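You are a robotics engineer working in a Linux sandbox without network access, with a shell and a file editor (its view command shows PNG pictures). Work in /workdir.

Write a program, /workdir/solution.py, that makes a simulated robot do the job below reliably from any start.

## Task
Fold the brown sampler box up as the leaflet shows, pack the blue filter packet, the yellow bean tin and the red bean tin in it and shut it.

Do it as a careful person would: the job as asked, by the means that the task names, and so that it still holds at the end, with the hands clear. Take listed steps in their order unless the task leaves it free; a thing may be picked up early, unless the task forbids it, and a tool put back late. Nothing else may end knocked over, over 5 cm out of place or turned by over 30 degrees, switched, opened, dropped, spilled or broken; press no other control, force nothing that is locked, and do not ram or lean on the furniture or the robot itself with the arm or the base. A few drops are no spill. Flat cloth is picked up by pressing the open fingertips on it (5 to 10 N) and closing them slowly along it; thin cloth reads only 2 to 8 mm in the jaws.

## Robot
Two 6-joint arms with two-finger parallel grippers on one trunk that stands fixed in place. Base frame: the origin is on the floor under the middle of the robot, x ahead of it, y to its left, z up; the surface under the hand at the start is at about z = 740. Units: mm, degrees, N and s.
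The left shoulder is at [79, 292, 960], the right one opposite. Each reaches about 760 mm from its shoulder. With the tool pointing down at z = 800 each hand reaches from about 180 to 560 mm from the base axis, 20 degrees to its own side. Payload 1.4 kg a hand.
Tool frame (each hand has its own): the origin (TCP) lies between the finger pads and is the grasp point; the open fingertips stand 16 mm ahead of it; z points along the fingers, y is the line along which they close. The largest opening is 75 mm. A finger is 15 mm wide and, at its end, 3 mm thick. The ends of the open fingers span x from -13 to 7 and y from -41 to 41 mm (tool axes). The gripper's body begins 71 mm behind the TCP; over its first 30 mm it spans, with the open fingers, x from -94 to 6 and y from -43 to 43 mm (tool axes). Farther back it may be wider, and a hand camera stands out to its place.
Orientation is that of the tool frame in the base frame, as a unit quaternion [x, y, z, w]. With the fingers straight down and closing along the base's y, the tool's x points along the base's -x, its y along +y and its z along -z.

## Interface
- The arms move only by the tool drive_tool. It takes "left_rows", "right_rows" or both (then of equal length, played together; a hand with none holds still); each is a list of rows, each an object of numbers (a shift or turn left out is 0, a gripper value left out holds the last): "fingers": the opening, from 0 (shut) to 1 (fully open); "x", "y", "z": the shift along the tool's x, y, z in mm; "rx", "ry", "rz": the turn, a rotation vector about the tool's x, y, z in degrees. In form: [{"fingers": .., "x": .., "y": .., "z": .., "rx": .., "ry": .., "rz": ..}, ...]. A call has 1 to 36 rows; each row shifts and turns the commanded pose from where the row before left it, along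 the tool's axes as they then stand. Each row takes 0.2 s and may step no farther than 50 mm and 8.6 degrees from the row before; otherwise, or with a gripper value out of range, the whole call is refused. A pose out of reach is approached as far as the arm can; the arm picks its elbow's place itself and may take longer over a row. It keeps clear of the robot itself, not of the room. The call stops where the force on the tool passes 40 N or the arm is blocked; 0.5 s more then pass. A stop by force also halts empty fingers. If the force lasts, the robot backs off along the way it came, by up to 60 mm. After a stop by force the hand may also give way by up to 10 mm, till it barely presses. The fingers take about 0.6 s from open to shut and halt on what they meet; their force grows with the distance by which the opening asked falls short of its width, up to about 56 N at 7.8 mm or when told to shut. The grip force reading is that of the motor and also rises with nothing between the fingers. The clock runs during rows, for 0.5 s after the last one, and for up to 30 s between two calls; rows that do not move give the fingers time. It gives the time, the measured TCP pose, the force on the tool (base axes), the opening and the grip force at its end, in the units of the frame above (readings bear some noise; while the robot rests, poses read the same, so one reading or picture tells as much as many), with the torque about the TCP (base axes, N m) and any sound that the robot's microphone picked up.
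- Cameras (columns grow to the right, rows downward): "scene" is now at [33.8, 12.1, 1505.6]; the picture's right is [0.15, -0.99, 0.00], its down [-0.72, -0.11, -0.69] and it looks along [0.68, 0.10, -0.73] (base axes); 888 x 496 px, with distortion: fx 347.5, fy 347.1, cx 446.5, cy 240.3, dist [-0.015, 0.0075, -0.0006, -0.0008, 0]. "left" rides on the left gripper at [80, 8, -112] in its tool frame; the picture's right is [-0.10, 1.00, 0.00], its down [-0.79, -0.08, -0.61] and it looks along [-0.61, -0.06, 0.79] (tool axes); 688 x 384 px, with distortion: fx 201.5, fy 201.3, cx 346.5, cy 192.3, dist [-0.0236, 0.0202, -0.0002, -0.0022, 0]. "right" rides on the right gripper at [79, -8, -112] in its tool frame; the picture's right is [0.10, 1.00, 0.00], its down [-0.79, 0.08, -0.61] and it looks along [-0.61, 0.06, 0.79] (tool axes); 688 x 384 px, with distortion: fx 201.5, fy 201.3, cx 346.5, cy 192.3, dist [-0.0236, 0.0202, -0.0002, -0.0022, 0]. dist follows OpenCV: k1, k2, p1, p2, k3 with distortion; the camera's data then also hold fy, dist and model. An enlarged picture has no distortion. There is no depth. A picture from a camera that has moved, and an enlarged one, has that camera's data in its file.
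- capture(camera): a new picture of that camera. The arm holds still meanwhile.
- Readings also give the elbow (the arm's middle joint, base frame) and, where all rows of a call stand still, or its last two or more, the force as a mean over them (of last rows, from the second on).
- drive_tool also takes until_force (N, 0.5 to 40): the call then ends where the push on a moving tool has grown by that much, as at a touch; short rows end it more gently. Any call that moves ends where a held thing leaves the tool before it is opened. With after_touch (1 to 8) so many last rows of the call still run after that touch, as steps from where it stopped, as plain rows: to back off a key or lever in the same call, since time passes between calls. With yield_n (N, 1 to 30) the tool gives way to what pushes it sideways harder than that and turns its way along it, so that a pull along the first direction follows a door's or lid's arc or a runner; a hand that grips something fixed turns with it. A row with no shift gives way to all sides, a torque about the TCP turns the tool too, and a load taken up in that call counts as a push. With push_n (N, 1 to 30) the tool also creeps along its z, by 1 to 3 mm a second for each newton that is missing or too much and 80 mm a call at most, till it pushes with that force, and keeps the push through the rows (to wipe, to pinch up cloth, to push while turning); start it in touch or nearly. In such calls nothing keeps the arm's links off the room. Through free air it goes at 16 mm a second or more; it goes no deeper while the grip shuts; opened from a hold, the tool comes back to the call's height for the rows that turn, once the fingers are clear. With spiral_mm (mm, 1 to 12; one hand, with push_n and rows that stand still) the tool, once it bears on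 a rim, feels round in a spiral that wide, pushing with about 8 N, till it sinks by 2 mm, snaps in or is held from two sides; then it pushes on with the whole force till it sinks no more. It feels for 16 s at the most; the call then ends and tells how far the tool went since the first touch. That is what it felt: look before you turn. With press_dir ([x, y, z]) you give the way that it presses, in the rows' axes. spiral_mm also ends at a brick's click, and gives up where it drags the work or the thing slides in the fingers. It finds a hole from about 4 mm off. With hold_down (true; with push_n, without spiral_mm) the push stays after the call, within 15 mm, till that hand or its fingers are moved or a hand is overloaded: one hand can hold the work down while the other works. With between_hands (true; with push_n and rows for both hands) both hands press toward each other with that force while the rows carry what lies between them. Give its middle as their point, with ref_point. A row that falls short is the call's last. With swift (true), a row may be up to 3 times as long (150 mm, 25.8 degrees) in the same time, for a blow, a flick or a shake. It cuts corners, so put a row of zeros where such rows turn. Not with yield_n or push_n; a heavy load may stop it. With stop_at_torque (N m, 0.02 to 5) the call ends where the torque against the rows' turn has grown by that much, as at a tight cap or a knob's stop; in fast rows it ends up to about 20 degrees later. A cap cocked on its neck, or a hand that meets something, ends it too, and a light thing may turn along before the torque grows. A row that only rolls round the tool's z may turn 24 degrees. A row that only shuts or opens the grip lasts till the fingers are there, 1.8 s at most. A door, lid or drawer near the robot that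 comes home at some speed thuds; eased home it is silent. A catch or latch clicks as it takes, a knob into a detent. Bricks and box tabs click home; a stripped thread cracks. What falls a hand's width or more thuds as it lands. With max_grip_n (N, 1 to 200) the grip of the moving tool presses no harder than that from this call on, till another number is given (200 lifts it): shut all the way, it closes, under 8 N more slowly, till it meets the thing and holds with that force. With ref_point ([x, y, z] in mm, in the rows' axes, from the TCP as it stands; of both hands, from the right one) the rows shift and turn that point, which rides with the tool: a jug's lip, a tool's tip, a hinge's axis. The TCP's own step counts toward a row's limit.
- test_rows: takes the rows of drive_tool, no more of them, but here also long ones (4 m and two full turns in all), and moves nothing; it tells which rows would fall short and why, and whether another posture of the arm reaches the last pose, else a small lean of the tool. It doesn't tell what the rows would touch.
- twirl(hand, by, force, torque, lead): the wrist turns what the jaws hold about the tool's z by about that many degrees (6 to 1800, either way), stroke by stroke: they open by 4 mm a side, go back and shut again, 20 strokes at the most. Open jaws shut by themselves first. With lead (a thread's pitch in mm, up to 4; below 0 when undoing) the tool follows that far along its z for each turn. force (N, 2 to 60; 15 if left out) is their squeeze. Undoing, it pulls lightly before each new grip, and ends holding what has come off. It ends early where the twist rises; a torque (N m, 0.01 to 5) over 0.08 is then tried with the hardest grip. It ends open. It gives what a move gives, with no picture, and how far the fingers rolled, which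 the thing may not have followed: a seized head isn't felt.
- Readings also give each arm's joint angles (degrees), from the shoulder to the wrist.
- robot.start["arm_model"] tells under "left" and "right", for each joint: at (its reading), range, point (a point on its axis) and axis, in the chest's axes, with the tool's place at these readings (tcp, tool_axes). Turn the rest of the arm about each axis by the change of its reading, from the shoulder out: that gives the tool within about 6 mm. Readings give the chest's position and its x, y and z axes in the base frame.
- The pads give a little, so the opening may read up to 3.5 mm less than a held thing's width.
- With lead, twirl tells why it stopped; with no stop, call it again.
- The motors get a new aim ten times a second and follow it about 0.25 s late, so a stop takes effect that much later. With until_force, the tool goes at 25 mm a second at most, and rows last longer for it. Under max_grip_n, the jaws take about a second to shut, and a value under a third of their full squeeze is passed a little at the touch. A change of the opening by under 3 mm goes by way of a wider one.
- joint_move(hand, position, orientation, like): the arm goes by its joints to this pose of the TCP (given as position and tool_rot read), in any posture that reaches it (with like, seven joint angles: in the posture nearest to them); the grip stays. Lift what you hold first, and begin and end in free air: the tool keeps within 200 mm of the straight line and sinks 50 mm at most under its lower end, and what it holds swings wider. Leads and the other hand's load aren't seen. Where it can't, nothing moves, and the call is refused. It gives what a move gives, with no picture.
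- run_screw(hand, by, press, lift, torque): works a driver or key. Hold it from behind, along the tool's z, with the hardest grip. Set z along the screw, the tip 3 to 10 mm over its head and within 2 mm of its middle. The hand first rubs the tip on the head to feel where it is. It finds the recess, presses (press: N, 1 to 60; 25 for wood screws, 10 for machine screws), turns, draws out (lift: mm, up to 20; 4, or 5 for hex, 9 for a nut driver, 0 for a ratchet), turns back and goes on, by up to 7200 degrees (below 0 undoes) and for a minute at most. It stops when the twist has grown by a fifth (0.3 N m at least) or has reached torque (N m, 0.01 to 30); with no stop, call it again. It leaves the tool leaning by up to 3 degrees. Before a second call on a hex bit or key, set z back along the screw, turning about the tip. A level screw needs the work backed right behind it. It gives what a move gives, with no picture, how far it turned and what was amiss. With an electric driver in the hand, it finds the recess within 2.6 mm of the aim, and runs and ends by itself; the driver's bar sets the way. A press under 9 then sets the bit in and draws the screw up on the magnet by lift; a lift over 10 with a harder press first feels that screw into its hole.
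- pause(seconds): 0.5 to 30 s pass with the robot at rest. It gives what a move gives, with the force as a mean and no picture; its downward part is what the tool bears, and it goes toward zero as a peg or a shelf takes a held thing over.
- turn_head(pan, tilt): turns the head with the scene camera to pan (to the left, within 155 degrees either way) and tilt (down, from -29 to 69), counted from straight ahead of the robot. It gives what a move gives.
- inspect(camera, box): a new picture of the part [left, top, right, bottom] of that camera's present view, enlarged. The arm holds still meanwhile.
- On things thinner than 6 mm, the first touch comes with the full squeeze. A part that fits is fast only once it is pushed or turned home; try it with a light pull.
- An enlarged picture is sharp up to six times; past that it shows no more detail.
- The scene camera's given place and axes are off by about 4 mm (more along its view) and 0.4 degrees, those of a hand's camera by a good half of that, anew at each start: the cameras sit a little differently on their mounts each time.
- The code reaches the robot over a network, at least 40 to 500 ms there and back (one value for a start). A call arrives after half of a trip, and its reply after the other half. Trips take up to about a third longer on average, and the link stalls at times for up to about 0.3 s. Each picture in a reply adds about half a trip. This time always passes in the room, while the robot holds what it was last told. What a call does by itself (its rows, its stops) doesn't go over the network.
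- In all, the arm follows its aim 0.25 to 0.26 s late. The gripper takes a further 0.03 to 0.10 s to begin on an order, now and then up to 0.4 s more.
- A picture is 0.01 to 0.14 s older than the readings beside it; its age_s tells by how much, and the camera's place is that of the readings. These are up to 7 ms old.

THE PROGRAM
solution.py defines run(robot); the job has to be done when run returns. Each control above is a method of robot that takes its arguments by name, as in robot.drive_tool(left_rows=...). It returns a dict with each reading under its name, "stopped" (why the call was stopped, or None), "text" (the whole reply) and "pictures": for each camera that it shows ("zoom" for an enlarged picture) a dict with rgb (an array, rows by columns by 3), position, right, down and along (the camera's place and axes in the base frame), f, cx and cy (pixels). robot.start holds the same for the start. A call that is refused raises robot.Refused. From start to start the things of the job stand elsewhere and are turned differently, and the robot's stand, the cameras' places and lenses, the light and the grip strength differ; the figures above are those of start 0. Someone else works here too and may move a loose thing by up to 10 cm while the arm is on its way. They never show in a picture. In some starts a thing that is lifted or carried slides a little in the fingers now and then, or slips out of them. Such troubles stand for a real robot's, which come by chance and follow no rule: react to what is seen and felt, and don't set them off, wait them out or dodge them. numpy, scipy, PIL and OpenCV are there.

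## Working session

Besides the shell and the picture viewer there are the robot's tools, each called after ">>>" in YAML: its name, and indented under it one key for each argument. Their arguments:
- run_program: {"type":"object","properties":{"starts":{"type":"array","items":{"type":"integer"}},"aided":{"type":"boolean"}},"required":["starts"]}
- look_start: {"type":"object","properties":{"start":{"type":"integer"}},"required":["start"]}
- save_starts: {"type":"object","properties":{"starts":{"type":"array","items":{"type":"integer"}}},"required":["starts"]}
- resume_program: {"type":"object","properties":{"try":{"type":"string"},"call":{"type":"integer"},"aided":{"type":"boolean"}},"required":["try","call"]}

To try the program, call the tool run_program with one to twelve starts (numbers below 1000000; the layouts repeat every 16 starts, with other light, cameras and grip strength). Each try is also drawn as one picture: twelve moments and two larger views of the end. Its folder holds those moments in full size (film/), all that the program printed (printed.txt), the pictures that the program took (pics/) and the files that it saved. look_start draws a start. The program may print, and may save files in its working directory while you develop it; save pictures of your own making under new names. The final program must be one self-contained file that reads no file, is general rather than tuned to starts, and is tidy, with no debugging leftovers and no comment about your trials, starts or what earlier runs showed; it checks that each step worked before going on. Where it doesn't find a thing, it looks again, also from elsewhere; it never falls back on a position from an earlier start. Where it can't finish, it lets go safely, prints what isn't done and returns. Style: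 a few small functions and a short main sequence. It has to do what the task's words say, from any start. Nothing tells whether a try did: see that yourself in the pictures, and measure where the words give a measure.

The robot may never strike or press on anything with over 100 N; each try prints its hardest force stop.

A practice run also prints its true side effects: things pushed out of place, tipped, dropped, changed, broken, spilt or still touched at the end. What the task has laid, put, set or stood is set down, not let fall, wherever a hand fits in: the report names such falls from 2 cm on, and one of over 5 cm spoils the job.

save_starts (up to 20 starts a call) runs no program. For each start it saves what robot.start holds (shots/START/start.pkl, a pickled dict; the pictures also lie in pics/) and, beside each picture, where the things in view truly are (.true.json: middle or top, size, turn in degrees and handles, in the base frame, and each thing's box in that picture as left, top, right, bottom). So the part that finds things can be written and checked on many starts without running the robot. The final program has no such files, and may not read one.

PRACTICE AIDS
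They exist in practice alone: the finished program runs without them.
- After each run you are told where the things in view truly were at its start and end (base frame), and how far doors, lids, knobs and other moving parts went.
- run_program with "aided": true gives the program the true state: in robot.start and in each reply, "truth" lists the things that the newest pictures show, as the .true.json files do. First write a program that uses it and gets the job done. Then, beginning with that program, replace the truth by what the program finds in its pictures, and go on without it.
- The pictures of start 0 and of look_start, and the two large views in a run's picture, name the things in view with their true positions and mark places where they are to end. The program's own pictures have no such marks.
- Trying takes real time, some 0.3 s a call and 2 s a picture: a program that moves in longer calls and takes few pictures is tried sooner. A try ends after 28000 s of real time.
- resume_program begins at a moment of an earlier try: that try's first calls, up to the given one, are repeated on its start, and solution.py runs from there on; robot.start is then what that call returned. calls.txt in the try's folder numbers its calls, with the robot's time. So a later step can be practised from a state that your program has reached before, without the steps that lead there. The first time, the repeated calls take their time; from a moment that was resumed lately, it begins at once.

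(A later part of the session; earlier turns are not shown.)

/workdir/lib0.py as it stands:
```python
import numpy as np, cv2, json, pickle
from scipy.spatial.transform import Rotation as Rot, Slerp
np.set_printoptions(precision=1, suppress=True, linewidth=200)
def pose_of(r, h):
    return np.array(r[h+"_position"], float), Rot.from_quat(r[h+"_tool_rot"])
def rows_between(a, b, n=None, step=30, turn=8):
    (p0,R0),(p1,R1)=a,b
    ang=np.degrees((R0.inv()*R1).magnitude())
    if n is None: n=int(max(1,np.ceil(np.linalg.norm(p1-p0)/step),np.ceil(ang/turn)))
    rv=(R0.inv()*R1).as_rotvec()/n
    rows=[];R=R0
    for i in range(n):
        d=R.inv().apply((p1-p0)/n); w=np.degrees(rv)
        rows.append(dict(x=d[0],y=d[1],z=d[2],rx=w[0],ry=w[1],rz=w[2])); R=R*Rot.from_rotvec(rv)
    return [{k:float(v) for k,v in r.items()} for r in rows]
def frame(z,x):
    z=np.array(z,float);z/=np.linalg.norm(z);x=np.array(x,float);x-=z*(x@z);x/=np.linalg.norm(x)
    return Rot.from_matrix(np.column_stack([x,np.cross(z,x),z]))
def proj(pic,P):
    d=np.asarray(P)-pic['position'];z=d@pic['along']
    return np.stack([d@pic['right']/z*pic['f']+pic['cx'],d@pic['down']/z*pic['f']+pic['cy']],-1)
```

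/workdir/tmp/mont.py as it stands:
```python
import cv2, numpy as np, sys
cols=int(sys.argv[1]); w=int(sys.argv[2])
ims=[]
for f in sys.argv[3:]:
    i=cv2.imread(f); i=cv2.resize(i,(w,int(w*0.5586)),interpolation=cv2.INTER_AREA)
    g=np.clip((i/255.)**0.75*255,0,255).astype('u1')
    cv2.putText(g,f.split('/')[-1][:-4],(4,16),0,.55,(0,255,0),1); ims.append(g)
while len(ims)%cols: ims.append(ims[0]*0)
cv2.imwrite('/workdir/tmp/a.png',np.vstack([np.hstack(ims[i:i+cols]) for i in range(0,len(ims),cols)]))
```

View /workdir/tmp/a.png

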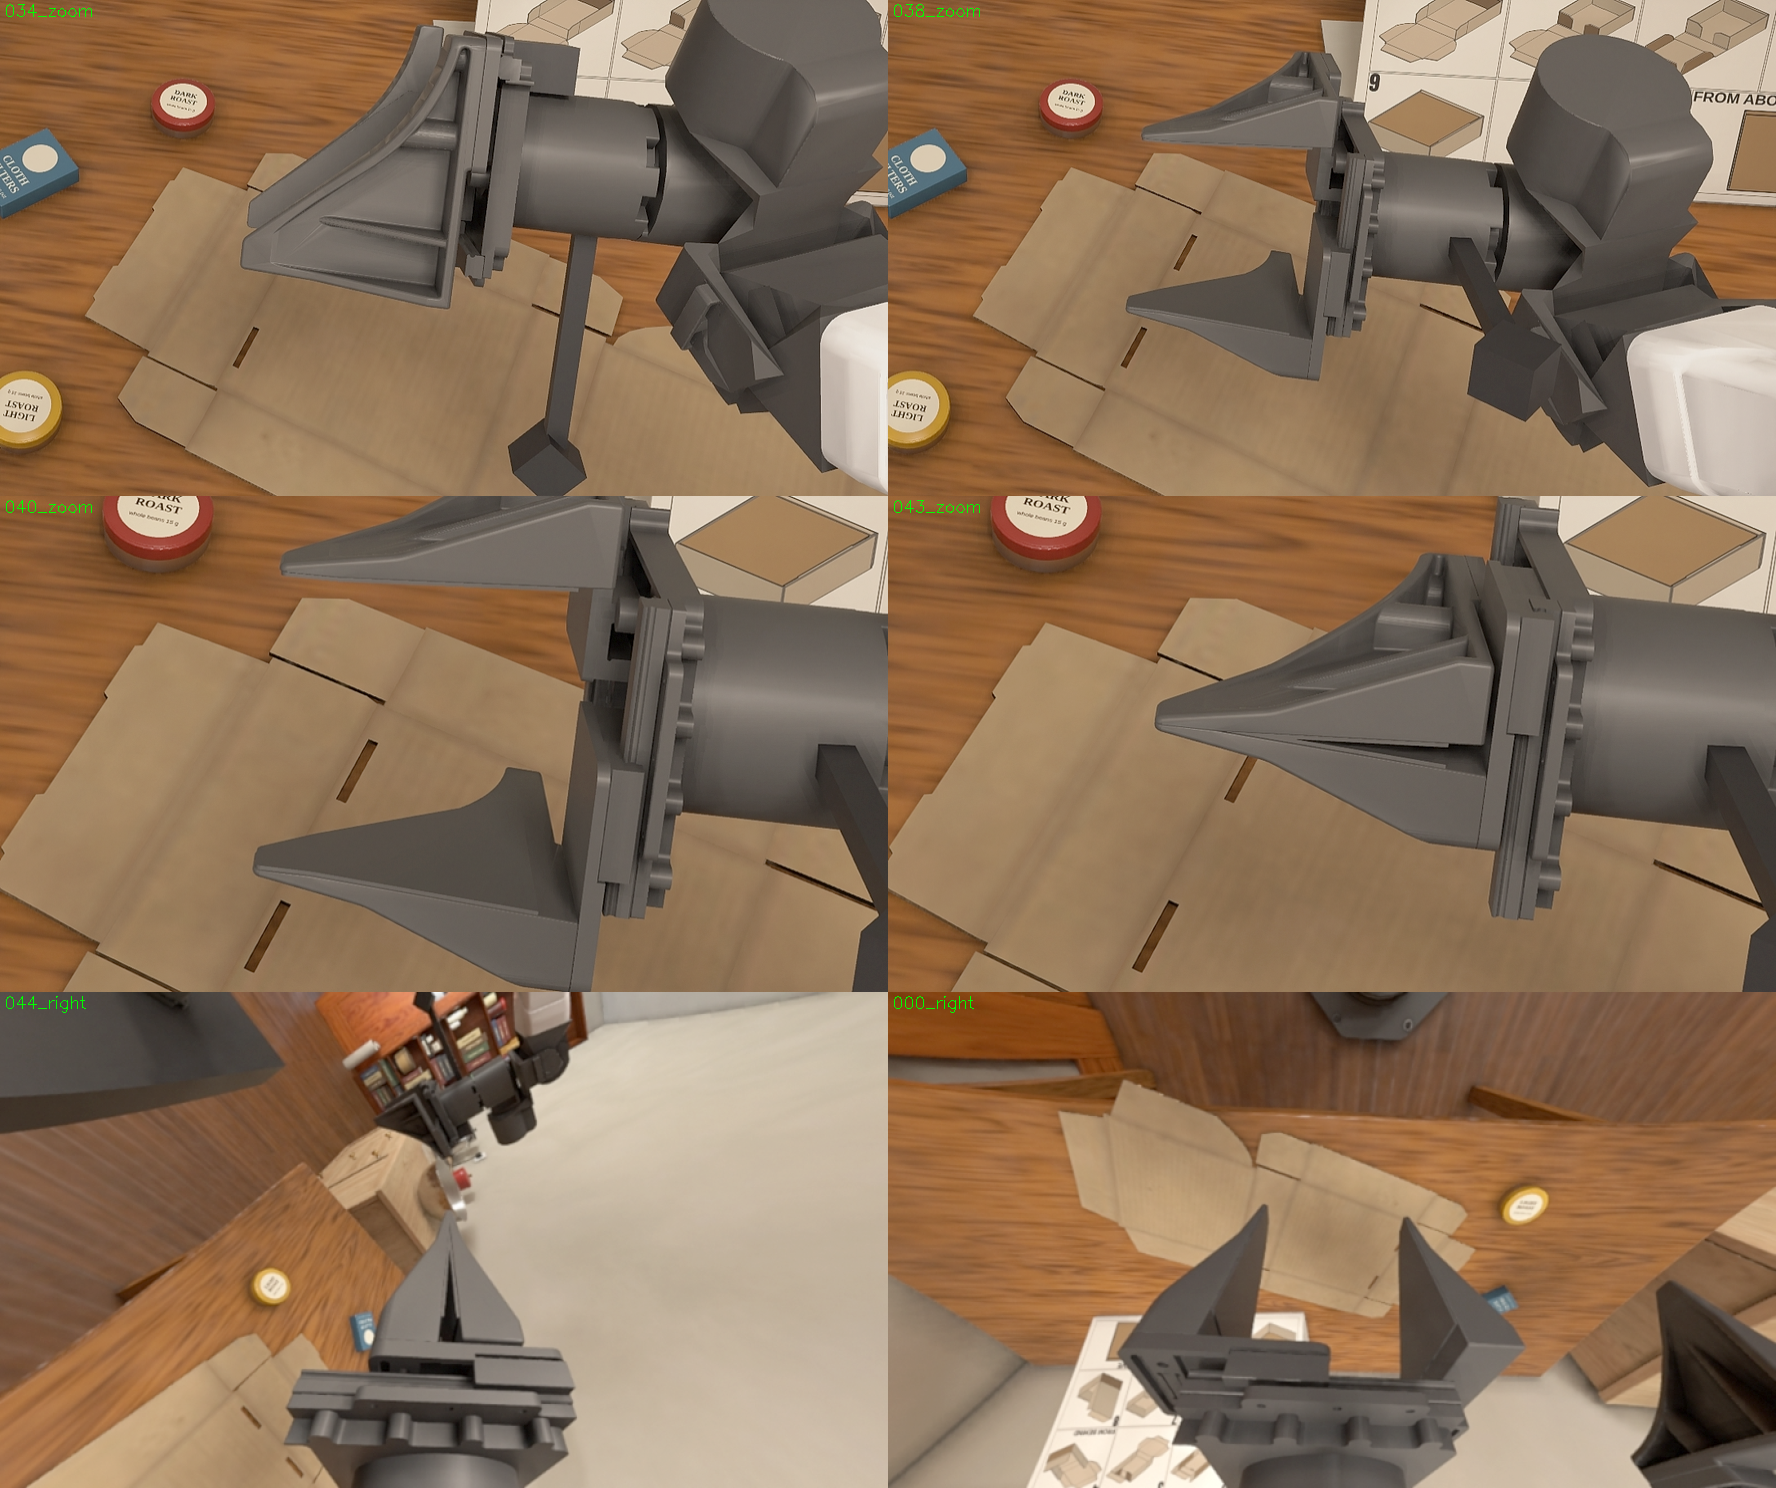

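```bash
cd /workdir; cat > tmp/kin0.py <<'EOF'
import pickle, numpy as np
from scipy.spatial.transform import Rotation as Rot
np.set_printoptions(precision=2, suppress=True, linewidth=200)
for s in [0,1,2,3,4,5,9,11]:
    d=pickle.load(open(f'shots/{s}/start.pkl','rb'))
    print(s,d['chest position'],d['head pan, tilt'],d['left_position'],d['right_position'],d['left_tool_rot'],d['right_tool_rot'], d['pictures']['scene']['f'],d['pictures']['scene']['rgb'].shape,d['pictures']['left']['f'],d['pictures']['left']['rgb'].shape,d['pictures']['left']['dist'])
    for h in ('left','right'):
        m=d['arm_model'][h]
        P=np.array(m['point']);A=np.array(m['axis']);q=np.array(m['at']);tcp=np.array(m['tcp']);T=np.array(m['tool_axes']).T
        # undo to zero config
        ref=np.array([0,0,0,90,0,90,0.])
        for i in range(7):
            if i==2: continue
            R=Rot.from_rotvec(A[i]*np.radians(ref[i]-q[i]))
            for j in range(i+1,7): P[j]=P[i]+R.apply(P[j]-P[i]);A[j]=R.apply(A[j])
            tcp=P[i]+R.apply(tcp-P[i]);T=R.as_matrix()@T
        if s<2: print(h,P.ravel(),'\n',A.ravel(),tcp,T.ravel())
        pic=d['pictures'][h];R=Rot.from_quat(d[h+'_tool_rot'])
        print('   cam',R.inv().apply(pic['position']-d[h+'_position']),R.inv().apply(pic['right']),R.inv().apply(pic['along']))
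EOF
python3 tmp/kin0.py
```

```text
0 [-0.0, -0.0, 960.1] [8.6, 46.7] [362.0, 160.4, 951.8] [319.1, -99.8, 951.9] [0.002, 1.0, 0.002, 0.003] [-0.003, 1.0, 0.002, 0.002] 347.5 (496, 888, 3) 201.5 (384, 688, 3) [-0.02  0.02 -0.   -0.    0.  ]
left [ 60.   300.   -40.9   79.96 300.01   0.    79.96 300.01   0.    80.   299.95 263.99 324.97 299.92 323.96 398.92 300.   363.47 434.27 299.94 324.01] 
 [ 0.  0. -1.  0.  1.  0.  0.  0.  0.  0.  1. -0.  0.  1.  0. -0.  0.  1. -1.  0. -0.] [565.24 299.97 280.01] [ 0. -0.  1.  0.  1. -0. -1. -0.  0.]
   cam [  79.46    8.73 -113.44] [-0.1  1.  -0. ] [-0.61 -0.06  0.79]
right [  60.   -300.    -40.9    80.   -300.02   -0.     80.   -300.02   -0.     80.   -299.94  263.97  325.01 -299.98  323.97  398.99 -299.97  363.54  434.31 -300.    323.97] 
 [ 0.  0.  1. -0.  1.  0.  0.  0.  0. -0.  1. -0. -0.  1. -0.  0.  0. -1.  1. -0. -0.] [ 565.28 -300.    279.98] [-0.  0.  1.  0.  1. -0. -1.  0. -0.]
   cam [  79.7    -7.47 -113.25] [ 0.1  1.  -0. ] [-0.61  0.06  0.79]
1 [0.0, -0.1, 959.9] [8.0, 56.9] [349.6, 184.0, 952.1] [320.1, -96.0, 952.3] [0.002, 1.0, -0.003, 0.002] [-0.001, 1.0, 0.004, 0.001] 413.7 (496, 888, 3) 201.5 (384, 688, 3) [-0.02  0.02 -0.   -0.    0.  ]
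left [ 60.   300.   -40.9   80.02 299.96   0.    80.02 299.96   0.    80.01 299.96 263.99 324.97 299.97 323.98 398.95 300.05 363.51 434.27 299.97 324.03] 
 [ 0.  0. -1. -0.  1.  0.  0.  0.  0. -0.  1.  0. -0.  1.  0. -0. -0.  1. -1. -0. -0.] [565.22 300.02 279.99] [ 0. -0.  1.  0.  1.  0. -1. -0.  0.]
   cam [  79.68    7.   -112.76] [-0.1  1.  -0. ] [-0.61 -0.06  0.79]
right [  60.   -300.    -40.9    79.97 -299.98    0.     79.97 -299.98    0.     79.94 -299.98  264.    324.97 -300.01  324.03  399.04 -300.02  363.54  434.27 -299.98  324.03] 
 [ 0.  0.  1. -0.  1.  0.  0.  0.  0. -0.  1.  0. -0.  1.  0. -0. -0. -1.  1.  0. -0.] [ 565.27 -299.91  280.02] [-0. -0.  1.  0.  1.  0. -1.  0. -0.]
   cam [  79.29   -8.04 -112.83] [ 0.1  1.  -0. ] [-0.61  0.06  0.79]
2 [-0.1, 0.1, 960.1] [-5.1, 64.7] [309.0, 127.1, 951.8] [288.1, -169.4, 1000.5] [0.003, 1.0, -0.003, 0.001] [-0.002, 1.0, 0.003, 0.001] 343.6 (496, 888, 3) 201.5 (384, 688, 3) [-0.02  0.02 -0.   -0.    0.  ]
   cam [  79.02    7.04 -113.5 ] [-0.1  1.   0. ] [-0.61 -0.06  0.79]
   cam [  79.11   -7.6  -113.41] [0.1 1.  0. ] [-0.61  0.06  0.79]
3 [-0.1, 0.0, 960.2] [-27.0, 60.6] [366.8, 463.6, 950.5] [377.8, -215.4, 953.3] [-0.003, 1.0, 0.004, 0.003] [-0.002, 1.0, 0.003, -0.001] 376.0 (496, 888, 3) 201.5 (384, 688, 3) [-0.02  0.02 -0.   -0.    0.  ]
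   cam [  79.18    8.18 -113.12] [-0.1  1.  -0. ] [-0.61 -0.06  0.79]
   cam [  79.56   -7.6  -113.19] [0.1 1.  0. ] [-0.61  0.06  0.79]
4 [-0.2, 0.0, 960.1] [7.6, 58.8] [357.5, 169.0, 952.0] [321.1, -92.7, 952.0] [0.003, 1.0, -0.002, 0.002] [-0.002, 1.0, -0.004, 0.0] 429.3 (496, 888, 3) 201.5 (384, 688, 3) [-0.02  0.02 -0.   -0.    0.  ]
   cam [  78.8     7.68 -112.85] [-0.1  1.  -0. ] [-0.61 -0.06  0.79]
   cam [  79.33   -7.59 -113.14] [0.1 1.  0. ] [-0.61  0.06  0.79]
5 [-0.1, -0.1, 960.0] [17.2, 63.6] [301.1, 146.7, 1001.4] [299.6, -147.2, 1020.8] [0.003, 1.0, 0.001, 0.003] [-0.002, 1.0, 0.003, 0.001] 371.9 (496, 888, 3) 201.5 (384, 688, 3) [-0.02  0.02 -0.   -0.    0.  ]
   cam [  79.07    8.35 -113.16] [-0.1  1.   0. ] [-0.61 -0.06  0.79]
   cam [  79.41   -7.61 -112.91] [ 0.1  1.  -0. ] [-0.61  0.06  0.79]
9 [0.0, -0.2, 960.0] [9.8, 64.5] [275.1, 189.0, 1020.9] [273.5, -9.2, 951.9] [0.002, 1.0, -0.002, 0.0] [-0.002, 1.0, -0.001, 0.003] 425.6 (496, 888, 3) 201.5 (384, 688, 3) [-0.02  0.02 -0.   -0.    0.  ]
   cam [  79.53    8.23 -112.93] [-0.1  1.  -0. ] [-0.61 -0.06  0.79]
   cam [  79.56   -7.81 -112.86] [ 0.1  1.  -0. ] [-0.61  0.06  0.79]
11 [-0.1, -0.0, 959.9] [32.9, 47.7] [319.8, 233.3, 994.7] [267.6, -58.9, 994.7] [0.003, 1.0, 0.003, 0.002] [-0.003, 1.0, -0.001, 0.003] 357.4 (496, 888, 3) 201.5 (384, 688, 3) [-0.02  0.02 -0.   -0.    0.  ]
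   cam [  78.9     8.2  -113.17] [-0.1  1.   0. ] [-0.61 -0.06  0.79]
   cam [  79.27   -7.75 -113.16] [0.1 1.  0. ] [-0.61  0.06  0.79]
```

```bash
cd /workdir; cat >> lib0.py <<'EOF'

SIDE={"left":1,"right":-1}
R0=np.array([[0,0,1],[0,1,0],[-1,0,0.]])
LO=np.array([-148,-88,2,-88,2,-118.]);HI=np.array([173,118,175,88,178,118.])
def rx(a): c,s=np.cos(a),np.sin(a); return np.array([[1,0,0],[0,c,-s],[0,s,c]])
def ry(a): c,s=np.cos(a),np.sin(a); return np.array([[c,0,s],[0,1,0],[-s,0,c]])
def rz(a): c,s=np.cos(a),np.sin(a); return np.array([[c,-s,0],[s,c,0],[0,0,1]])
def fk(h,q,full=False):
    s=SIDE[h];q=np.radians(q)
    A=rz(-s*q[0]);p0=np.array([60,300*s,960.]);p1=p0+A@[20,0,0]
    A1=A@ry(q[1]);p2=p1+A1@[0,0,264]
    A2=A1@ry(q[2]-np.pi/2);p3=p2+A2@[245,0,60]
    A3=A2@ry(q[3]);p4=p3+A3@[74,0,0]
    A4=A3@rz(s*(q[4]-np.pi/2));A5=A4@rx(-s*q[5])
    p=p4+A5@[166.3,0,-44]
    if full: return [p0,p1,p2,p3,p4,p],[A,A1,A2,A3,A4,A5]
    return p,A5@R0
def ik(h,p,R):
    s=SIDE[h];W=p+R@[-44,0,-166.3]-[60,300*s,960]
    phi=np.arctan2(W[1],W[0]);L=rz(-phi)@R@R0.T
    a=np.arcsin(np.clip(L[1,0],-1,1));th=np.arctan2(-L[2,0],L[0,0])
    B=(ry(th)@rz(a)).T@L;b=np.arctan2(B[2,1],B[1,1])
    r=np.hypot(W[0],W[1])-20-74*np.cos(th);z=W[2]+74*np.sin(th)
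    d=np.hypot(r,z);l2=np.hypot(245,60)
    c=(d*d-264**2-l2**2)/(2*264*l2)
    if abs(c)>1: return None
    e=np.arccos(c);q1=np.arctan2(r,z)-np.arctan2(l2*np.sin(e),264+l2*np.cos(e));q2=e+np.arctan2(60,245)
    q=np.degrees([-s*phi,q1,q2,th-q1-q2+np.pi/2,s*a+np.pi/2,-s*b]);q[3]=(q[3]+180)%360-180
    return q
def margin(h,p,R):
    q=ik(h,p,R)
    if q is None: return -99
    return min((q-LO).min(),(HI-q).min(),q[2]-25)
def joints(r,h): return np.delete(r[h+"_joint angles"],2)
EOF
cat > tmp/t1.py <<'EOF'
import sys; sys.path.insert(0,'/workdir')
from lib0 import *
for s in [0,3,11]:
    d=pickle.load(open(f'shots/{s}/start.pkl','rb'))
    for h in SIDE:
        p,R=pose_of(d,h); print(fk(h,joints(d,h))[0]-p, ik(h,p,R.as_matrix())-joints(d,h))
EOF
python3 tmp/t1.py
cat lib0.py > solution.py; cat >> solution.py <<'EOF'
def run(robot):
    r=robot.start
    cmd={h:pose_of(r,h) for h in SIDE}
    log=[]
    def go(h,p,R,fingers=None,**kw):
        t=(np.array(p,float),R); rows=rows_between(cmd[h],t,step=40)
        if fingers is not None: rows[0]["fingers"]=fingers
        r=robot.drive_tool(**{h+"_rows":rows},**kw); cmd[h]=t
        q,Q=pose_of(r,h); print(h,t[0],"err",q-t[0],np.degrees((Q*R.inv()).as_rotvec()),r["stopped"],r[h+"_ft_force"],r[h+"_joint angles"],r["t"])
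        return r
    c=np.array([t for t in r["truth"] if t["name"]=="brown sampler box"][0]["centre"])
    D=frame([0,0,-1],[-1,0,0])
    rng=np.random.default_rng(1)
    go("left",[300,380,1000],D,0);go("right",[250,-480,1000],D,0)
    robot.turn_head(pan=-10,tilt=58)
    r=robot.inspect(camera="scene",box=[270,140,620,350]); log.append(("scene",r))
    for h in ("right","left"):
        n=0
        while n<20:
            p=c+[rng.uniform(-130,30),rng.uniform(-100,100)+(60 if h=="left" else -40),rng.uniform(70,170)]
            W=p-[60,300*SIDE[h],0];phi=np.arctan2(W[1],W[0])
            R=Rot.from_euler('z',phi)*Rot.from_euler('xy',[rng.uniform(-35,35),rng.uniform(-40,10)],degrees=True)*D*Rot.from_euler('z',rng.uniform(-80,80),degrees=True)
            if margin(h,p,R.as_matrix())<8: continue
            if (p+R.apply([-44,0,-166]))[0]>520: continue
            if (R.inv()*cmd[h][1]).magnitude()>2: continue
            n+=1
            go(h,p,R)
            r=robot.capture(camera=h); r.pop("text"); log.append((h,r))
        go(h,[250,480*SIDE[h],1000],D)
    pickle.dump(log,open("log.pkl","wb"))
EOF
```

```text
[0.3 0.1 0.2] [0. 0. 0. 0. 0. 0.]
[ 0.  -0.1  0.2] [ 0.   0.   0.  -0.   0.  -0.1]
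[0.2 0.4 0.4] [-0.   0.   0.1  0.  -0.1  0. ]
[-0.2 -0.4 -0.2] [ 0.  -0.  -0.1 -0.  -0.1 -0. ]
[-0.2 -0.  -0. ] [ 0.  -0.1  0.1 -0.1  0.1 -0. ]
[ 0.3 -0.1  0. ] [ 0.1 -0.   0.   0.   0.   0. ]
```

>>> run_program:
  starts: [0,4]
  aided: true

```text
start 0: the program ran to its end; ended at 123 s after 86 calls; force stops 0; side effects: none; picture: runs/005_start0/film.png
truly, at the start (base frame, mm): brown sampler box middle [498.0, -94.0, 741.0], turned 160.0 degrees; blue filter packet middle [612.0, 196.0, 749.0], turned -138.0 degrees; brown sampler box inside top [497.0, -96.0, 743.0], turned 160.0 degrees; yellow bean tin middle [403.0, 151.0, 750.0], turned 87.0 degrees; red bean tin middle [701.0, 77.0, 750.0], turned -99.0 degrees; brown sampler box right back ear middle [352.0, -167.0, 741.0], turned to 0.0 degrees (shut 90.0, open 0.0); brown sampler box right side middle [391.0, -56.0, 741.0], turned to 0.0 degrees (shut 90.0, open 0.0); brown sampler box right front ear middle [431.0, 55.0, 741.0], turned to -0.0 degrees (shut 90.0, open 0.0); brown sampler box back wall middle [458.0, -205.0, 741.0], turned to -0.0 degrees (shut 90.0, open 0.0); brown sampler box right lid wing middle [322.0, -281.0, 741.0], turned to 0.0 degrees (shut 90.0, open 0.0); brown sampler box inner wall middle [558.0, 73.0, 741.0], turned to -0.0 degrees (shut 90.0, open 0.0); brown sampler box wall top middle [548.0, 46.0, 741.0], turned to -0.0 degrees (shut 90.0, open 0.0); brown sampler box front wall middle [538.0, 17.0, 741.0], turned to -0.0 degrees (shut 90.0, open 0.0); brown sampler box lid middle [420.0, -312.0, 741.0], turned to 0.0 degrees (shut 90.0, open 0.0); brown sampler box left back ear middle [565.0, -243.0, 741.0], turned to 0.0 degrees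 (shut 90.0, open 0.0); brown sampler box left side middle [605.0, -132.0, 741.0], turned to 0.0 degrees (shut 90.0, open 0.0)
truly, at the end (base frame, mm): brown sampler box middle [498.0, -94.0, 741.0], turned 160.0 degrees; blue filter packet middle [612.0, 196.0, 749.0], turned -138.0 degrees; brown sampler box inside top [497.0, -96.0, 743.0], turned 160.0 degrees; yellow bean tin middle [403.0, 151.0, 750.0], turned 87.0 degrees; red bean tin middle [701.0, 77.0, 750.0], turned -99.0 degrees; brown sampler box lid flap middle [384.0, -414.0, 741.0], turned to 0.0 degrees (shut 90.0, open 0.0); brown sampler box right lid wing middle [322.0, -281.0, 741.0], turned to 0.0 degrees (shut 90.0, open 0.0); brown sampler box lid middle [420.0, -312.0, 741.0], turned to 0.0 degrees (shut 90.0, open 0.0); brown sampler box left lid wing middle [516.0, -350.0, 741.0], turned to 0.0 degrees (shut 90.0, open 0.0); brown sampler box right back ear middle [352.0, -167.0, 741.0], turned to 0.0 degrees (shut 90.0, open 0.0); brown sampler box back wall middle [458.0, -205.0, 741.0], turned to -0.0 degrees (shut 90.0, open 0.0)
truly, parts that move: brown sampler box right back ear turns from 90 (shut) to 0 (open) degrees: 0 at the start, 0 to 0 on the way, 0 at the end; brown sampler box right side turns from 90 (shut) to 0 (open) degrees: 0 at the start, 0 to 0 on the way, 0 at the end; brown sampler box right front ear turns from 90 (shut) to 0 (open) degrees: -0 at the start, -0 to -0 on the way, -0 at the end; brown sampler box back wall turns from 90 (shut) to 0 (open) degrees: -0 at the start, -0 to -0 on the way, -0 at the end; brown sampler box right lid wing turns from 90 (shut) to 0 (open) degrees: 0 at the start, 0 to 0 on the way, 0 at the end; brown sampler box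 inner wall turns from 90 (shut) to 0 (open) degrees: -0 at the start, -0 to -0 on the way, -0 at the end; brown sampler box wall top turns from 90 (shut) to 0 (open) degrees: -0 at the start, -0 to -0 on the way, -0 at the end; brown sampler box front wall turns from 90 (shut) to 0 (open) degrees: -0 at the start, -0 to -0 on the way, -0 at the end
.5] err [-0.1  1.7  1.6] [0.  0.2 0.5] None [0.7, -0.6, 1.1] [47.2, 62.9, 0.0, 49.4, 38.4, 119.6, -27.6] 71.5
left [398.1 -55.5 834.2] err [-0.9  0.3 -0.4] [-0.2 -0.   0.5] None [2.8, -4.4, -1.0] [59.7, 48.0, 0.0, 79.3, 38.3, 118.0, -61.4] 74.2
left [468.    4.7 863.2] err [ 0.2 -1.6  1.2] [-0.2 -0.1  0.4] None [-0.5, 0.2, -0.3] [36.3, 39.6, 0.0, 78.9, 40.8, 76.8, -69.8] 76.4
left [400.2  63.6 886.8] err [ 1.   0.3 -0.3] [ 0.2 -0.2 -0.3] None [3.2, -1.9, 0.2] [29.2, 37.1, 0.0, 76.9, 59.1, 79.7, 13.1] 80.0
left [487.7 -45.4 831.9] err [-2.  -1.2 -0.4] [ 0.3  0.6 -0.3] None [-3.4, 4.9, 0.7] [46.1, 46.4, 0.0, 81.6, 16.6, 122.4, 37.9] 82.6
left [426.   18.2 813.6] err [ 0.2 -1.4  1.6] [-0.1 -0.4  0.2] None [-5.9, 3.5, 0.4] [36.0, 39.5, 0.0, 90.0, 28.9, 85.9, 2.3] 85.0
left [380.   58.6 865. ] err [-0.9 -1.3 -0.1] [-0.3  0.2  0.4] None [3.1, -4.1, -0.1] [46.5, 32.6, 0.0, 91.1, 46.3, 110.8, -7.5] 87.3
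left [373.4 -96.6 878.5] err [-0.3  1.6  0.5] [0.1 0.2 0.6] None [-2.1, 4.0, 0.5] [59.1, 32.7, 0.0, 93.2, 23.1, 99.1, -65.4] 90.3
left [375.4 -99.  830.2] err [ 0.8 -0.9  1.8] [-0.1 -0.1  0.5] None [-3.6, 5.4, 0.8] [57.7, 47.0, 0.0, 74.6, 41.2, 94.5, -67.0] 92.0
left [475.2   4.6 827.4] err [-2.   0.1  0.9] [ 0.  -0.1  0.5] None [-2.8, 0.7, 1.3] [28.1, 36.4, 0.0, 102.4, 8.4, 52.9, -81.2] 94.2
left [412.3 -23.9 866.7] err [-0.2 -0.5  1.6] [-0.5 -0.1 -0. ] None [1.2, 0.8, 0.3] [43.7, 41.0, 0.0, 74.1, 45.7, 90.0, -11.1] 97.2
left [ 426.5 -122.3  875. ] err [-0.1  1.4 -3.5] [0.6 0.2 0.3] None [4.8, -2.7, -0.1] [35.3, 55.4, 0.0, 63.5, 33.3, 51.2, 53.1] 100.5
left [411.5 -18.7 891.5] err [-0.5  0.4 -0.9] [0.1 0.5 0.3] None [0.8, 0.0, -0.5] [40.4, 29.8, 0.0, 89.4, 35.8, 72.9, -53.2] 104.5
left [399.5 -85.3 860.4] err [ 0.3 -1.2  2. ] [-0.5 -0.1 -0.2] None [2.2, -1.5, -0.9] [49.7, 55.0, 0.0, 50.2, 58.4, 91.7, -5.7] 107.1
left [402.1  21.7 838.8] err [-0.9 -0.7  1.2] [-0.2  0.2  0.1] None [-2.5, 3.7, 0.5] [47.0, 40.9, 0.0, 82.5, 46.8, 120.3, 40.5] 109.7
left [395.9 -37.  848.6] err [-0.8  2.1 -1.8] [0.5 0.1 0.2] None [3.8, -4.0, -1.7] [42.9, 38.4, 0.0, 83.9, 42.7, 98.3, 72.0] 112.2
left [393.7 -45.6 854.9] err [ 0.1  1.9 -2.1] [0.2 0.5 0.5] None [0.9, -1.5, -0.5] [51.7, 41.5, 0.0, 78.5, 40.5, 101.2, -22.2] 116.0
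left [400.6 -63.3 865.3] err [-0.3  0.6 -1.3] [0.3 0.  0.9] None [1.7, -1.8, -0.4] [50.9, 29.5, 0.0, 101.8, 14.8, 87.8, -70.6] 118.6
left [ 250.  480. 1000.] err [-1.1 -1.9 -0.4] [ 0.  -0.5  0. ] None [0.1, 0.4, 0.4] [-37.6, 4.4, 0.0, 95.5, 79.7, 89.7, -37.6] 123.0

start 4: the program ran to its end; ended at 110 s after 86 calls; force stops 0; side effects: none; picture: runs/005_start4/film.png
truly, at the start (base frame, mm): brown sampler box middle [453.0, -129.0, 741.0], turned -171.0 degrees; blue filter packet middle [604.0, 277.0, 749.0], turned 0.0 degrees; brown sampler box inside top [453.0, -131.0, 743.0], turned -171.0 degrees; yellow bean tin middle [498.0, 206.0, 750.0], turned 37.0 degrees; red bean tin middle [607.0, 127.0, 750.0], turned -106.0 degrees; brown sampler box right front ear middle [322.0, -31.0, 741.0], turned to -0.0 degrees (shut 90.0, open 0.0); brown sampler box right side middle [341.0, -147.0, 741.0], turned to 0.0 degrees (shut 90.0, open 0.0); brown sampler box front wall middle [434.0, -12.0, 741.0], turned to -0.0 degrees (shut 90.0, open 0.0); brown sampler box inner wall middle [424.0, 46.0, 741.0], turned to -0.0 degrees (shut 90.0, open 0.0); brown sampler box wall top middle [429.0, 17.0, 741.0], turned to -0.0 degrees (shut 90.0, open 0.0); brown sampler box right back ear middle [360.0, -263.0, 741.0], turned to 0.0 degrees (shut 90.0, open 0.0); brown sampler box back wall middle [472.0, -246.0, 741.0], turned to -0.0 degrees (shut 90.0, open 0.0); brown sampler box left front ear middle [545.0, 5.0, 741.0], turned to -0.0 degrees (shut 90.0, open 0.0); brown sampler box left side middle [564.0, -111.0, 741.0], turned to 0.0 degrees (shut 90.0, open 0.0); brown sampler box left back ear middle [583.0, -227.0, 741.0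], turned to 0.0 degrees (shut 90.0, open 0.0); brown sampler box right lid wing middle [389.0, -377.0, 741.0], turned to 0.0 degrees (shut 90.0, open 0.0)
truly, at the end (base frame, mm): brown sampler box middle [453.0, -129.0, 741.0], turned -171.0 degrees; blue filter packet middle [604.0, 277.0, 749.0], turned 0.0 degrees; brown sampler box inside top [453.0, -131.0, 743.0], turned -171.0 degrees; yellow bean tin middle [498.0, 206.0, 750.0], turned 37.0 degrees; red bean tin middle [607.0, 127.0, 750.0], turned -106.0 degrees; brown sampler box right lid wing middle [389.0, -377.0, 741.0], turned to 0.0 degrees (shut 90.0, open 0.0); brown sampler box right back ear middle [360.0, -263.0, 741.0], turned to 0.0 degrees (shut 90.0, open 0.0); brown sampler box lid flap middle [507.0, -464.0, 741.0], turned to 0.0 degrees (shut 90.0, open 0.0); brown sampler box lid middle [490.0, -357.0, 741.0], turned to 0.0 degrees (shut 90.0, open 0.0); brown sampler box back wall middle [472.0, -246.0, 741.0], turned to -0.0 degrees (shut 90.0, open 0.0); brown sampler box right side middle [341.0, -147.0, 741.0], turned to 0.0 degrees (shut 90.0, open 0.0)
truly, parts that move: brown sampler box right front ear turns from 90 (shut) to 0 (open) degrees: -0 at the start, -0 to -0 on the way, -0 at the end; brown sampler box right side turns from 90 (shut) to 0 (open) degrees: 0 at the start, 0 to 0 on the way, 0 at the end; brown sampler box front wall turns from 90 (shut) to 0 (open) degrees: -0 at the start, -0 to -0 on the way, -0 at the end; brown sampler box inner wall turns from 90 (shut) to 0 (open) degrees: -0 at the start, -0 to -0 on the way, -0 at the end; brown sampler box wall top turns from 90 (shut) to 0 (open) degrees: -0 at the start, -0 to -0 on the way, -0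 at the end; brown sampler box right back ear turns from 90 (shut) to 0 (open) degrees: 0 at the start, 0 to 0 on the way, 0 at the end; brown sampler box back wall turns from 90 (shut) to 0 (open) degrees: -0 at the start, -0 to -0 on the way, -0 at the end; brown sampler box left front ear turns from 90 (shut) to 0 (open) degrees: -0 at the start, -0 to -0 on the way, -0 at the end
  -0.2 -1.7] [-0.   0.2 -0.5] None [-0.6, 0.8, -0.9] [44.5, 41.0, 0.0, 80.9, 45.1, 109.1, 58.0] 64.6
left [477.4 -88.7 840.5] err [1.3 1.7 0.3] [0.1 0.  0.4] None [-3.6, 4.8, 0.0] [52.9, 59.4, 0.0, 56.5, 34.9, 119.8, -27.5] 67.9
left [353.1 -90.5 834.2] err [ 0.8 -2.2 -2.6] [-0.1 -0.4  0.6] None [0.8, -2.8, -1.2] [66.5, 48.4, 0.0, 79.3, 38.0, 118.3, -61.3] 70.1
left [423.  -30.3 863.2] err [ 1.1  0.4 -0.8] [ 0.1 -0.1  0.5] None [-1.0, -1.7, -1.6] [42.5, 36.9, 0.0, 83.7, 39.0, 77.0, -70.0] 72.0
left [355.2  28.6 886.8] err [ 0.8 -0.4 -0.7] [ 0.2 -0.1 -0.1] None [4.4, -4.1, 0.4] [36.9, 34.0, 0.0, 82.0, 57.1, 79.6, 13.1] 75.3
left [442.7 -80.4 831.9] err [-3.   0.8 -2.2] [ 0.4  0.1 -0.2] None [-2.1, 3.0, 0.1] [52.2, 44.0, 0.0, 86.5, 14.0, 122.9, 37.9] 77.6
left [381.  -16.8 813.6] err [ 1.3 -2.6 -0.1] [-0.4 -0.3  0.5] None [-3.5, 2.7, 1.0] [42.9, 37.7, 0.0, 93.6, 26.9, 85.7, 2.6] 79.7
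left [335.   23.6 865. ] err [ 0.6 -1.2 -2.8] [-0.5  0.1  0.5] None [2.2, -4.1, -0.5] [54.7, 30.4, 0.0, 95.2, 44.1, 110.9, -7.3] 81.6
left [ 328.4 -131.6  878.5] err [ 0.1  2.3 -0.1] [ 0.2 -0.   0.4] None [-1.8, 2.3, 0.3] [65.4, 33.1, 0.0, 92.8, 23.0, 99.1, -65.7] 84.3
left [ 330.4 -134.   830.2] err [ 1.3 -1.   2.6] [-0.2 -0.5  0.5] None [-2.9, 3.8, 0.7] [64.1, 47.4, 0.0, 73.7, 41.4, 94.8, -67.0] 85.5
left [430.2 -30.4 827.4] err [-1.6 -0.7  0.2] [0.2 0.1 0.5] None [-3.3, 1.6, 0.6] [34.3, 34.4, 0.0, 105.8, 7.4, 52.8, -81.5] 87.4
left [367.3 -58.9 866.7] err [ 1.7  1.4 -0.3] [-0.4 -0.1 -0.1] None [0.8, -0.1, 0.4] [50.3, 39.6, 0.0, 76.8, 44.4, 90.1, -11.4] 90.1
left [ 381.5 -157.3  875. ] err [-0.1 -0.7 -1.2] [ 0.4 -0.3  0.1] None [3.4, -2.1, 0.0] [41.4, 55.3, 0.0, 63.1, 33.3, 51.4, 53.1] 93.0
left [366.5 -53.7 891.5] err [-2.3  0.7 -1.8] [0.3 0.7 0.7] None [4.3, -3.3, -0.4] [47.4, 28.3, 0.0, 91.8, 35.0, 73.0, -52.7] 96.6
left [ 354.5 -120.3  860.4] err [1.  0.5 0.6] [-0.2 -0.  -0.3] None [-3.7, 6.6, -1.2] [55.9, 55.0, 0.0, 50.5, 58.3, 91.5, -6.0] 98.7
left [357.1 -13.3 838.8] err [-0.4  0.4 -2. ] [ 0.2  0.2 -0.2] None [-1.9, 2.5, 0.0] [54.5, 39.4, 0.0, 86.0, 45.1, 120.4, 40.3] 101.0
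left [350.9 -72.  848.6] err [-1.3  0.5 -2. ] [ 0.7  0.2 -0.3] None [3.0, -2.5, -0.4] [49.9, 38.1, 0.0, 84.4, 42.7, 98.2, 71.7] 103.1
left [348.7 -80.6 854.9] err [ 0.3  1.3 -2.2] [0.3 0.5 0.5] None [1.8, -2.6, -0.2] [58.5, 41.1, 0.0, 79.3, 40.3, 101.3, -22.1] 106.5
left [ 250.  480. 1000.] err [-2.4 -1.   0.6] [ 0.1 -0.2  0.6] None [-2.6, -2.2, -1.7] [-37.8, 4.5, 0.0, 95.2, 80.1, 90.0, -37.2] 110.4
```

```bash
cd /workdir; ls runs/*
```

```text
runs/002_start0:
calls.txt
film
film.png
pics
printed.txt
solution.py

runs/003_start0:
calls.txt
film
film.png
pics
printed.txt
solution.py

runs/004_start0:
calls.txt
film
film.png
pics
printed.txt
solution.py

runs/005_start0:
calls.txt
film
film.png
log.pkl
pics
printed.txt
solution.py

runs/005_start4:
calls.txt
film
film.png
log.pkl
pics
printed.txt
solution.py
```

```bash
cd /workdir; cat > vis0.py <<'EOF'
from lib0 import *
from scipy.optimize import least_squares
from scipy.ndimage import map_coordinates, gaussian_filter
HALF=[(0,201.4),(30,201.4),(31.5,204.2),(63,204.2),(64.7,201.4),(81,201.4),(83.5,144.5),(87.6,144.5),(89.8,147.3),(128,147.3),(137.7,127.5),(137.7,88.2),(139.4,88.2),(139.4,-88.2),(137.7,-88.2),(137.7,-127.5),(128,-147.3),(89.8,-147.3),(86.5,-144.6),(82.7,-144.6),(82.7,-150.6),(91,-152.3),(99.7,-158),(108.7,-168),(117.7,-182),(126.7,-199.6),(126.7,-292),(82.7,-309.3),(82.7,-316.5),(77,-316.5),(65.5,-360.6),(0,-360.6)]
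OUT=np.array(HALF+[(-x,y) for x,y in HALF[-2:0:-1]],float)
def outline_samples(step=5):
    P=[];N=[]
    for a,b in zip(OUT,np.roll(OUT,-1,0)):
        L=np.linalg.norm(b-a)
        if L<9: continue
        t=(b-a)/L
        for s in np.linspace(3,L-3,max(2,int(L/step))): P.append(a+t*s);N.append([-t[1],t[0]])
    return np.c_[P,np.full(len(P),2.8)],np.c_[N,np.zeros(len(N))]
def project(pic,Pc):
    x=Pc[...,0]/Pc[...,2];y=Pc[...,1]/Pc[...,2]
    if "dist" in pic:
        k1,k2,p1,p2,k3=pic["dist"];r2=np.minimum(x*x+y*y,9);g=1+k1*r2+k2*r2*r2+k3*r2**3
        x,y=x*g+2*p1*x*y+p2*(r2+2*x*x),y*g+p1*(r2+2*y*y)+2*p2*x*y
    return np.stack([x*pic["f"]+pic["cx"],y*pic.get("fy",pic["f"])+pic["cy"]],-1)
def T_(R,p):
    T=np.eye(4);T[:3,:3]=R;T[:3,3]=p;return T
def cam_T(pic):
    R=np.column_stack([pic["right"],pic["down"],pic["along"]]);u,_,v=np.linalg.svd(R);return T_(u@v,pic["position"])
def ap(T,P): return np.asarray(P)@T[:3,:3].T+T[:3,3]
inv=np.linalg.inv
def twist(v): return T_(Rot.from_rotvec(np.radians(v[3:])).as_matrix(),v[:3])
PIV={"back wall":(0,-91.5),"front wall":(0,91.5),"inner wall":(0,151.5),"left back ear":(113.7,-88.2),"left front ear":(113.7,88.2),"left side":(86.5,0),"lid":(0,-144.5),"right back ear":(-113.7,-88.2),"right front ear":(-113.7,88.2),"right lid wing":(-82,-231.4),"left lid wing":(82,-231.4),"right side":(-86.5,0),"wall top":(0,144.5),"lid flap":(0,-316.5)}
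def true_box(truth):
    A=[];B=[]
    for t in truth:
        n=t["name"][18:]
        if t["name"]=="brown sampler box": A.append((0,0));B.append(t["centre"][:2])
        elif n in PIV: A.append(PIV[n]);B.append(t["pivot"][:2])
    A=np.array(A,float);B=np.array(B,float);a=A-A.mean(0);b=B-B.mean(0)
    psi=np.arctan2((a[:,0]*b[:,1]-a[:,1]*b[:,0]).sum(),(a*b).sum());R=rz(psi)
    return T_(R,np.r_[B.mean(0)-R[:2,:2]@A.mean(0),740])
def fit_outline(pic,C,draw=None):
    """C: box->camera"""
    rgb=pic["rgb"].astype(float);H,W=rgb.shape[:2]
    P,N=outline_samples()
    lg=np.log(gaussian_filter(rgb,(.6,.6,0))+8)
    def samp(uv,im=lg): return np.stack([map_coordinates(im[...,c],[uv[...,1],uv[...,0]],order=1,mode='nearest') for c in range(3)],-1)
    for reach in (22,14,8,4,3):
        Pc=ap(C,P);uv=project(pic,Pc);n=project(pic,ap(C,P+N))-uv;tt=project(pic,ap(C,P+N[:,[1,0,2]]*[1,-1,0]))-uv
        nn=tt[:,::-1]*[1,-1];nn/=np.linalg.norm(nn,axis=1)[:,None];nn*=np.sign((nn*n).sum(1))[:,None]
        ok=(Pc[:,2]>30)&(uv>5).all(1)&(uv[:,0]<W-5)&(uv[:,1]<H-5)&(np.abs(Pc[:,0])<2*Pc[:,2])
        s=np.arange(-reach-3,reach+3.1,.5)
        v=samp(uv[:,None]+s[None,:,None]*nn[:,None],gaussian_filter(rgb,(.5,.5,0)))
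        l=np.log(v+8);red=l[...,0]-l[...,2];gr=l[...,0]-l[...,1]
        g=v[...,1]+v[...,2]
        k=3
        step=(g[:,:-2*k]-g[:,2*k:])/(g[:,:-2*k]+g[:,2*k:]+10)
        i=np.arange(len(s))[k:-k];inn=np.clip(i-5,0,len(s)-1);out=np.clip(i+5,0,len(s)-1)
        good=(red[:,inn]>0.25)&(gr[:,out]>gr[:,inn]+0.04)
        sc=np.where(good,step,0)
        j=sc.argmax(1);best=sc.max(1);ok&=(best>0.08)
        # half-level crossing
        d=np.zeros(len(P))
        for m in np.where(ok)[0]:
            a=j[m]+k;lo=max(a-4,0);hi=min(a+4,len(s)-1);w=np.maximum(g[m,lo:hi]-g[m,lo+1:hi+1],0)**2
            d[m]=(w*(s[lo:hi]+.25)).sum()/max(w.sum(),1e-9)
        tgt=uv+d[:,None]*nn
        def res(x): return ((project(pic,ap(C@twist(x),P[ok]))-tgt[ok])*nn[ok]).sum(1)
        r=least_squares(res,np.zeros(6),loss='cauchy',f_scale=max(.5,reach/8));C=C@twist(r.x)
    e=np.abs(res(np.zeros(6)));
    if draw:
        im=cv2.resize(pic["rgb"][...,::-1],None,fx=2,fy=2)
        for p,o in zip(project(pic,ap(C,P)),ok):
            if np.isfinite(p).all() and np.abs(p).max()<5000: cv2.circle(im,tuple(((p+.25)*2).round().astype(int)),1,(0,255,0) if o else (0,0,255),-1)
        cv2.imwrite(draw,im)
    J=r.jac;cov=inv(J.T@J+1e-9*np.eye(6))*.25
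    return C,int((e<1).sum()),np.median(e),cov
EOF
cat > tmp/t2.py <<'EOF'
import sys; sys.path.insert(0,'/workdir')
from vis0 import *
for run in ('005_start0','005_start4'):
    log=pickle.load(open(f'runs/{run}/log.pkl','rb'))
    B=true_box(sum([r['truth'] for h,r in log],[]));out=[]
    for i,(h,r) in enumerate(log):
        pic=r['pictures'][h if h!='scene' else 'zoom'];Tc=cam_T(pic)
        C,n,e,cov=fit_outline(pic,inv(Tc)@B,draw=f'tmp/fit{i}.png' if run[-1]=='0' else None)
        Tt=B@inv(C);D=Tt@inv(Tc)
        p=np.array(r[h+'_position']) if h!='scene' else B[:3,3]
        print(h,n,round(e,2),'dTCP',ap(D,p)-p,'rot',np.degrees(Rot.from_matrix(D[:3,:3]).as_rotvec()),'sd',np.sqrt(np.diag(cov)))
        if h!='scene': out.append((h,joints(r,h),T_(pose_of(r,h)[1].as_matrix(),p),D,n,e,cov))
    pickle.dump(out,open(f'tmp/{run}.pkl','wb'))
EOF
python3 tmp/t2.py | cut -c1-110; python3 tmp/mont.py 3 620 tmp/fit{0,1,2,3,4,5,21,22,23}.png
```

```text
scene 311 0.12 dTCP [ 1.2  0.1 -0.6] rot [-0.2 -0.3  0.2] sd [0.1 0.1 0.2 0.  0.  0. ]Traceback (most recent call last):
  File "/workdir/tmp/t2.py", line 10, in <module>
    p=np.array(r[h+'_position']) if h!='scene' else B[:3,3]
               ~^^^^^^^^^^^^^^^
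KeyError: 'right_position'
[ WARN:0@0.167] global loadsave.cpp:275 findDecoder imread_('tmp/fit2.png'): can't open/read file: check file path/integrity
Traceback (most recent call last):
  File "/workdir/tmp/mont.py", line 5, in <module>
    i=cv2.imread(f); i=cv2.resize(i,(w,int(w*0.5586)),interpolation=cv2.INTER_AREA)
                       ~~~~~~~~~~^^^^^^^^^^^^^^^^^^^^^^^^^^^^^^^^^^^^^^^^^^^^^^^^^^
cv2.error: OpenCV(4.12.0) /io/opencv/modules/imgproc/src/resize.cpp:4208: error: (-215:Assertion failed) !ssize.empty() in function 'resize'
```

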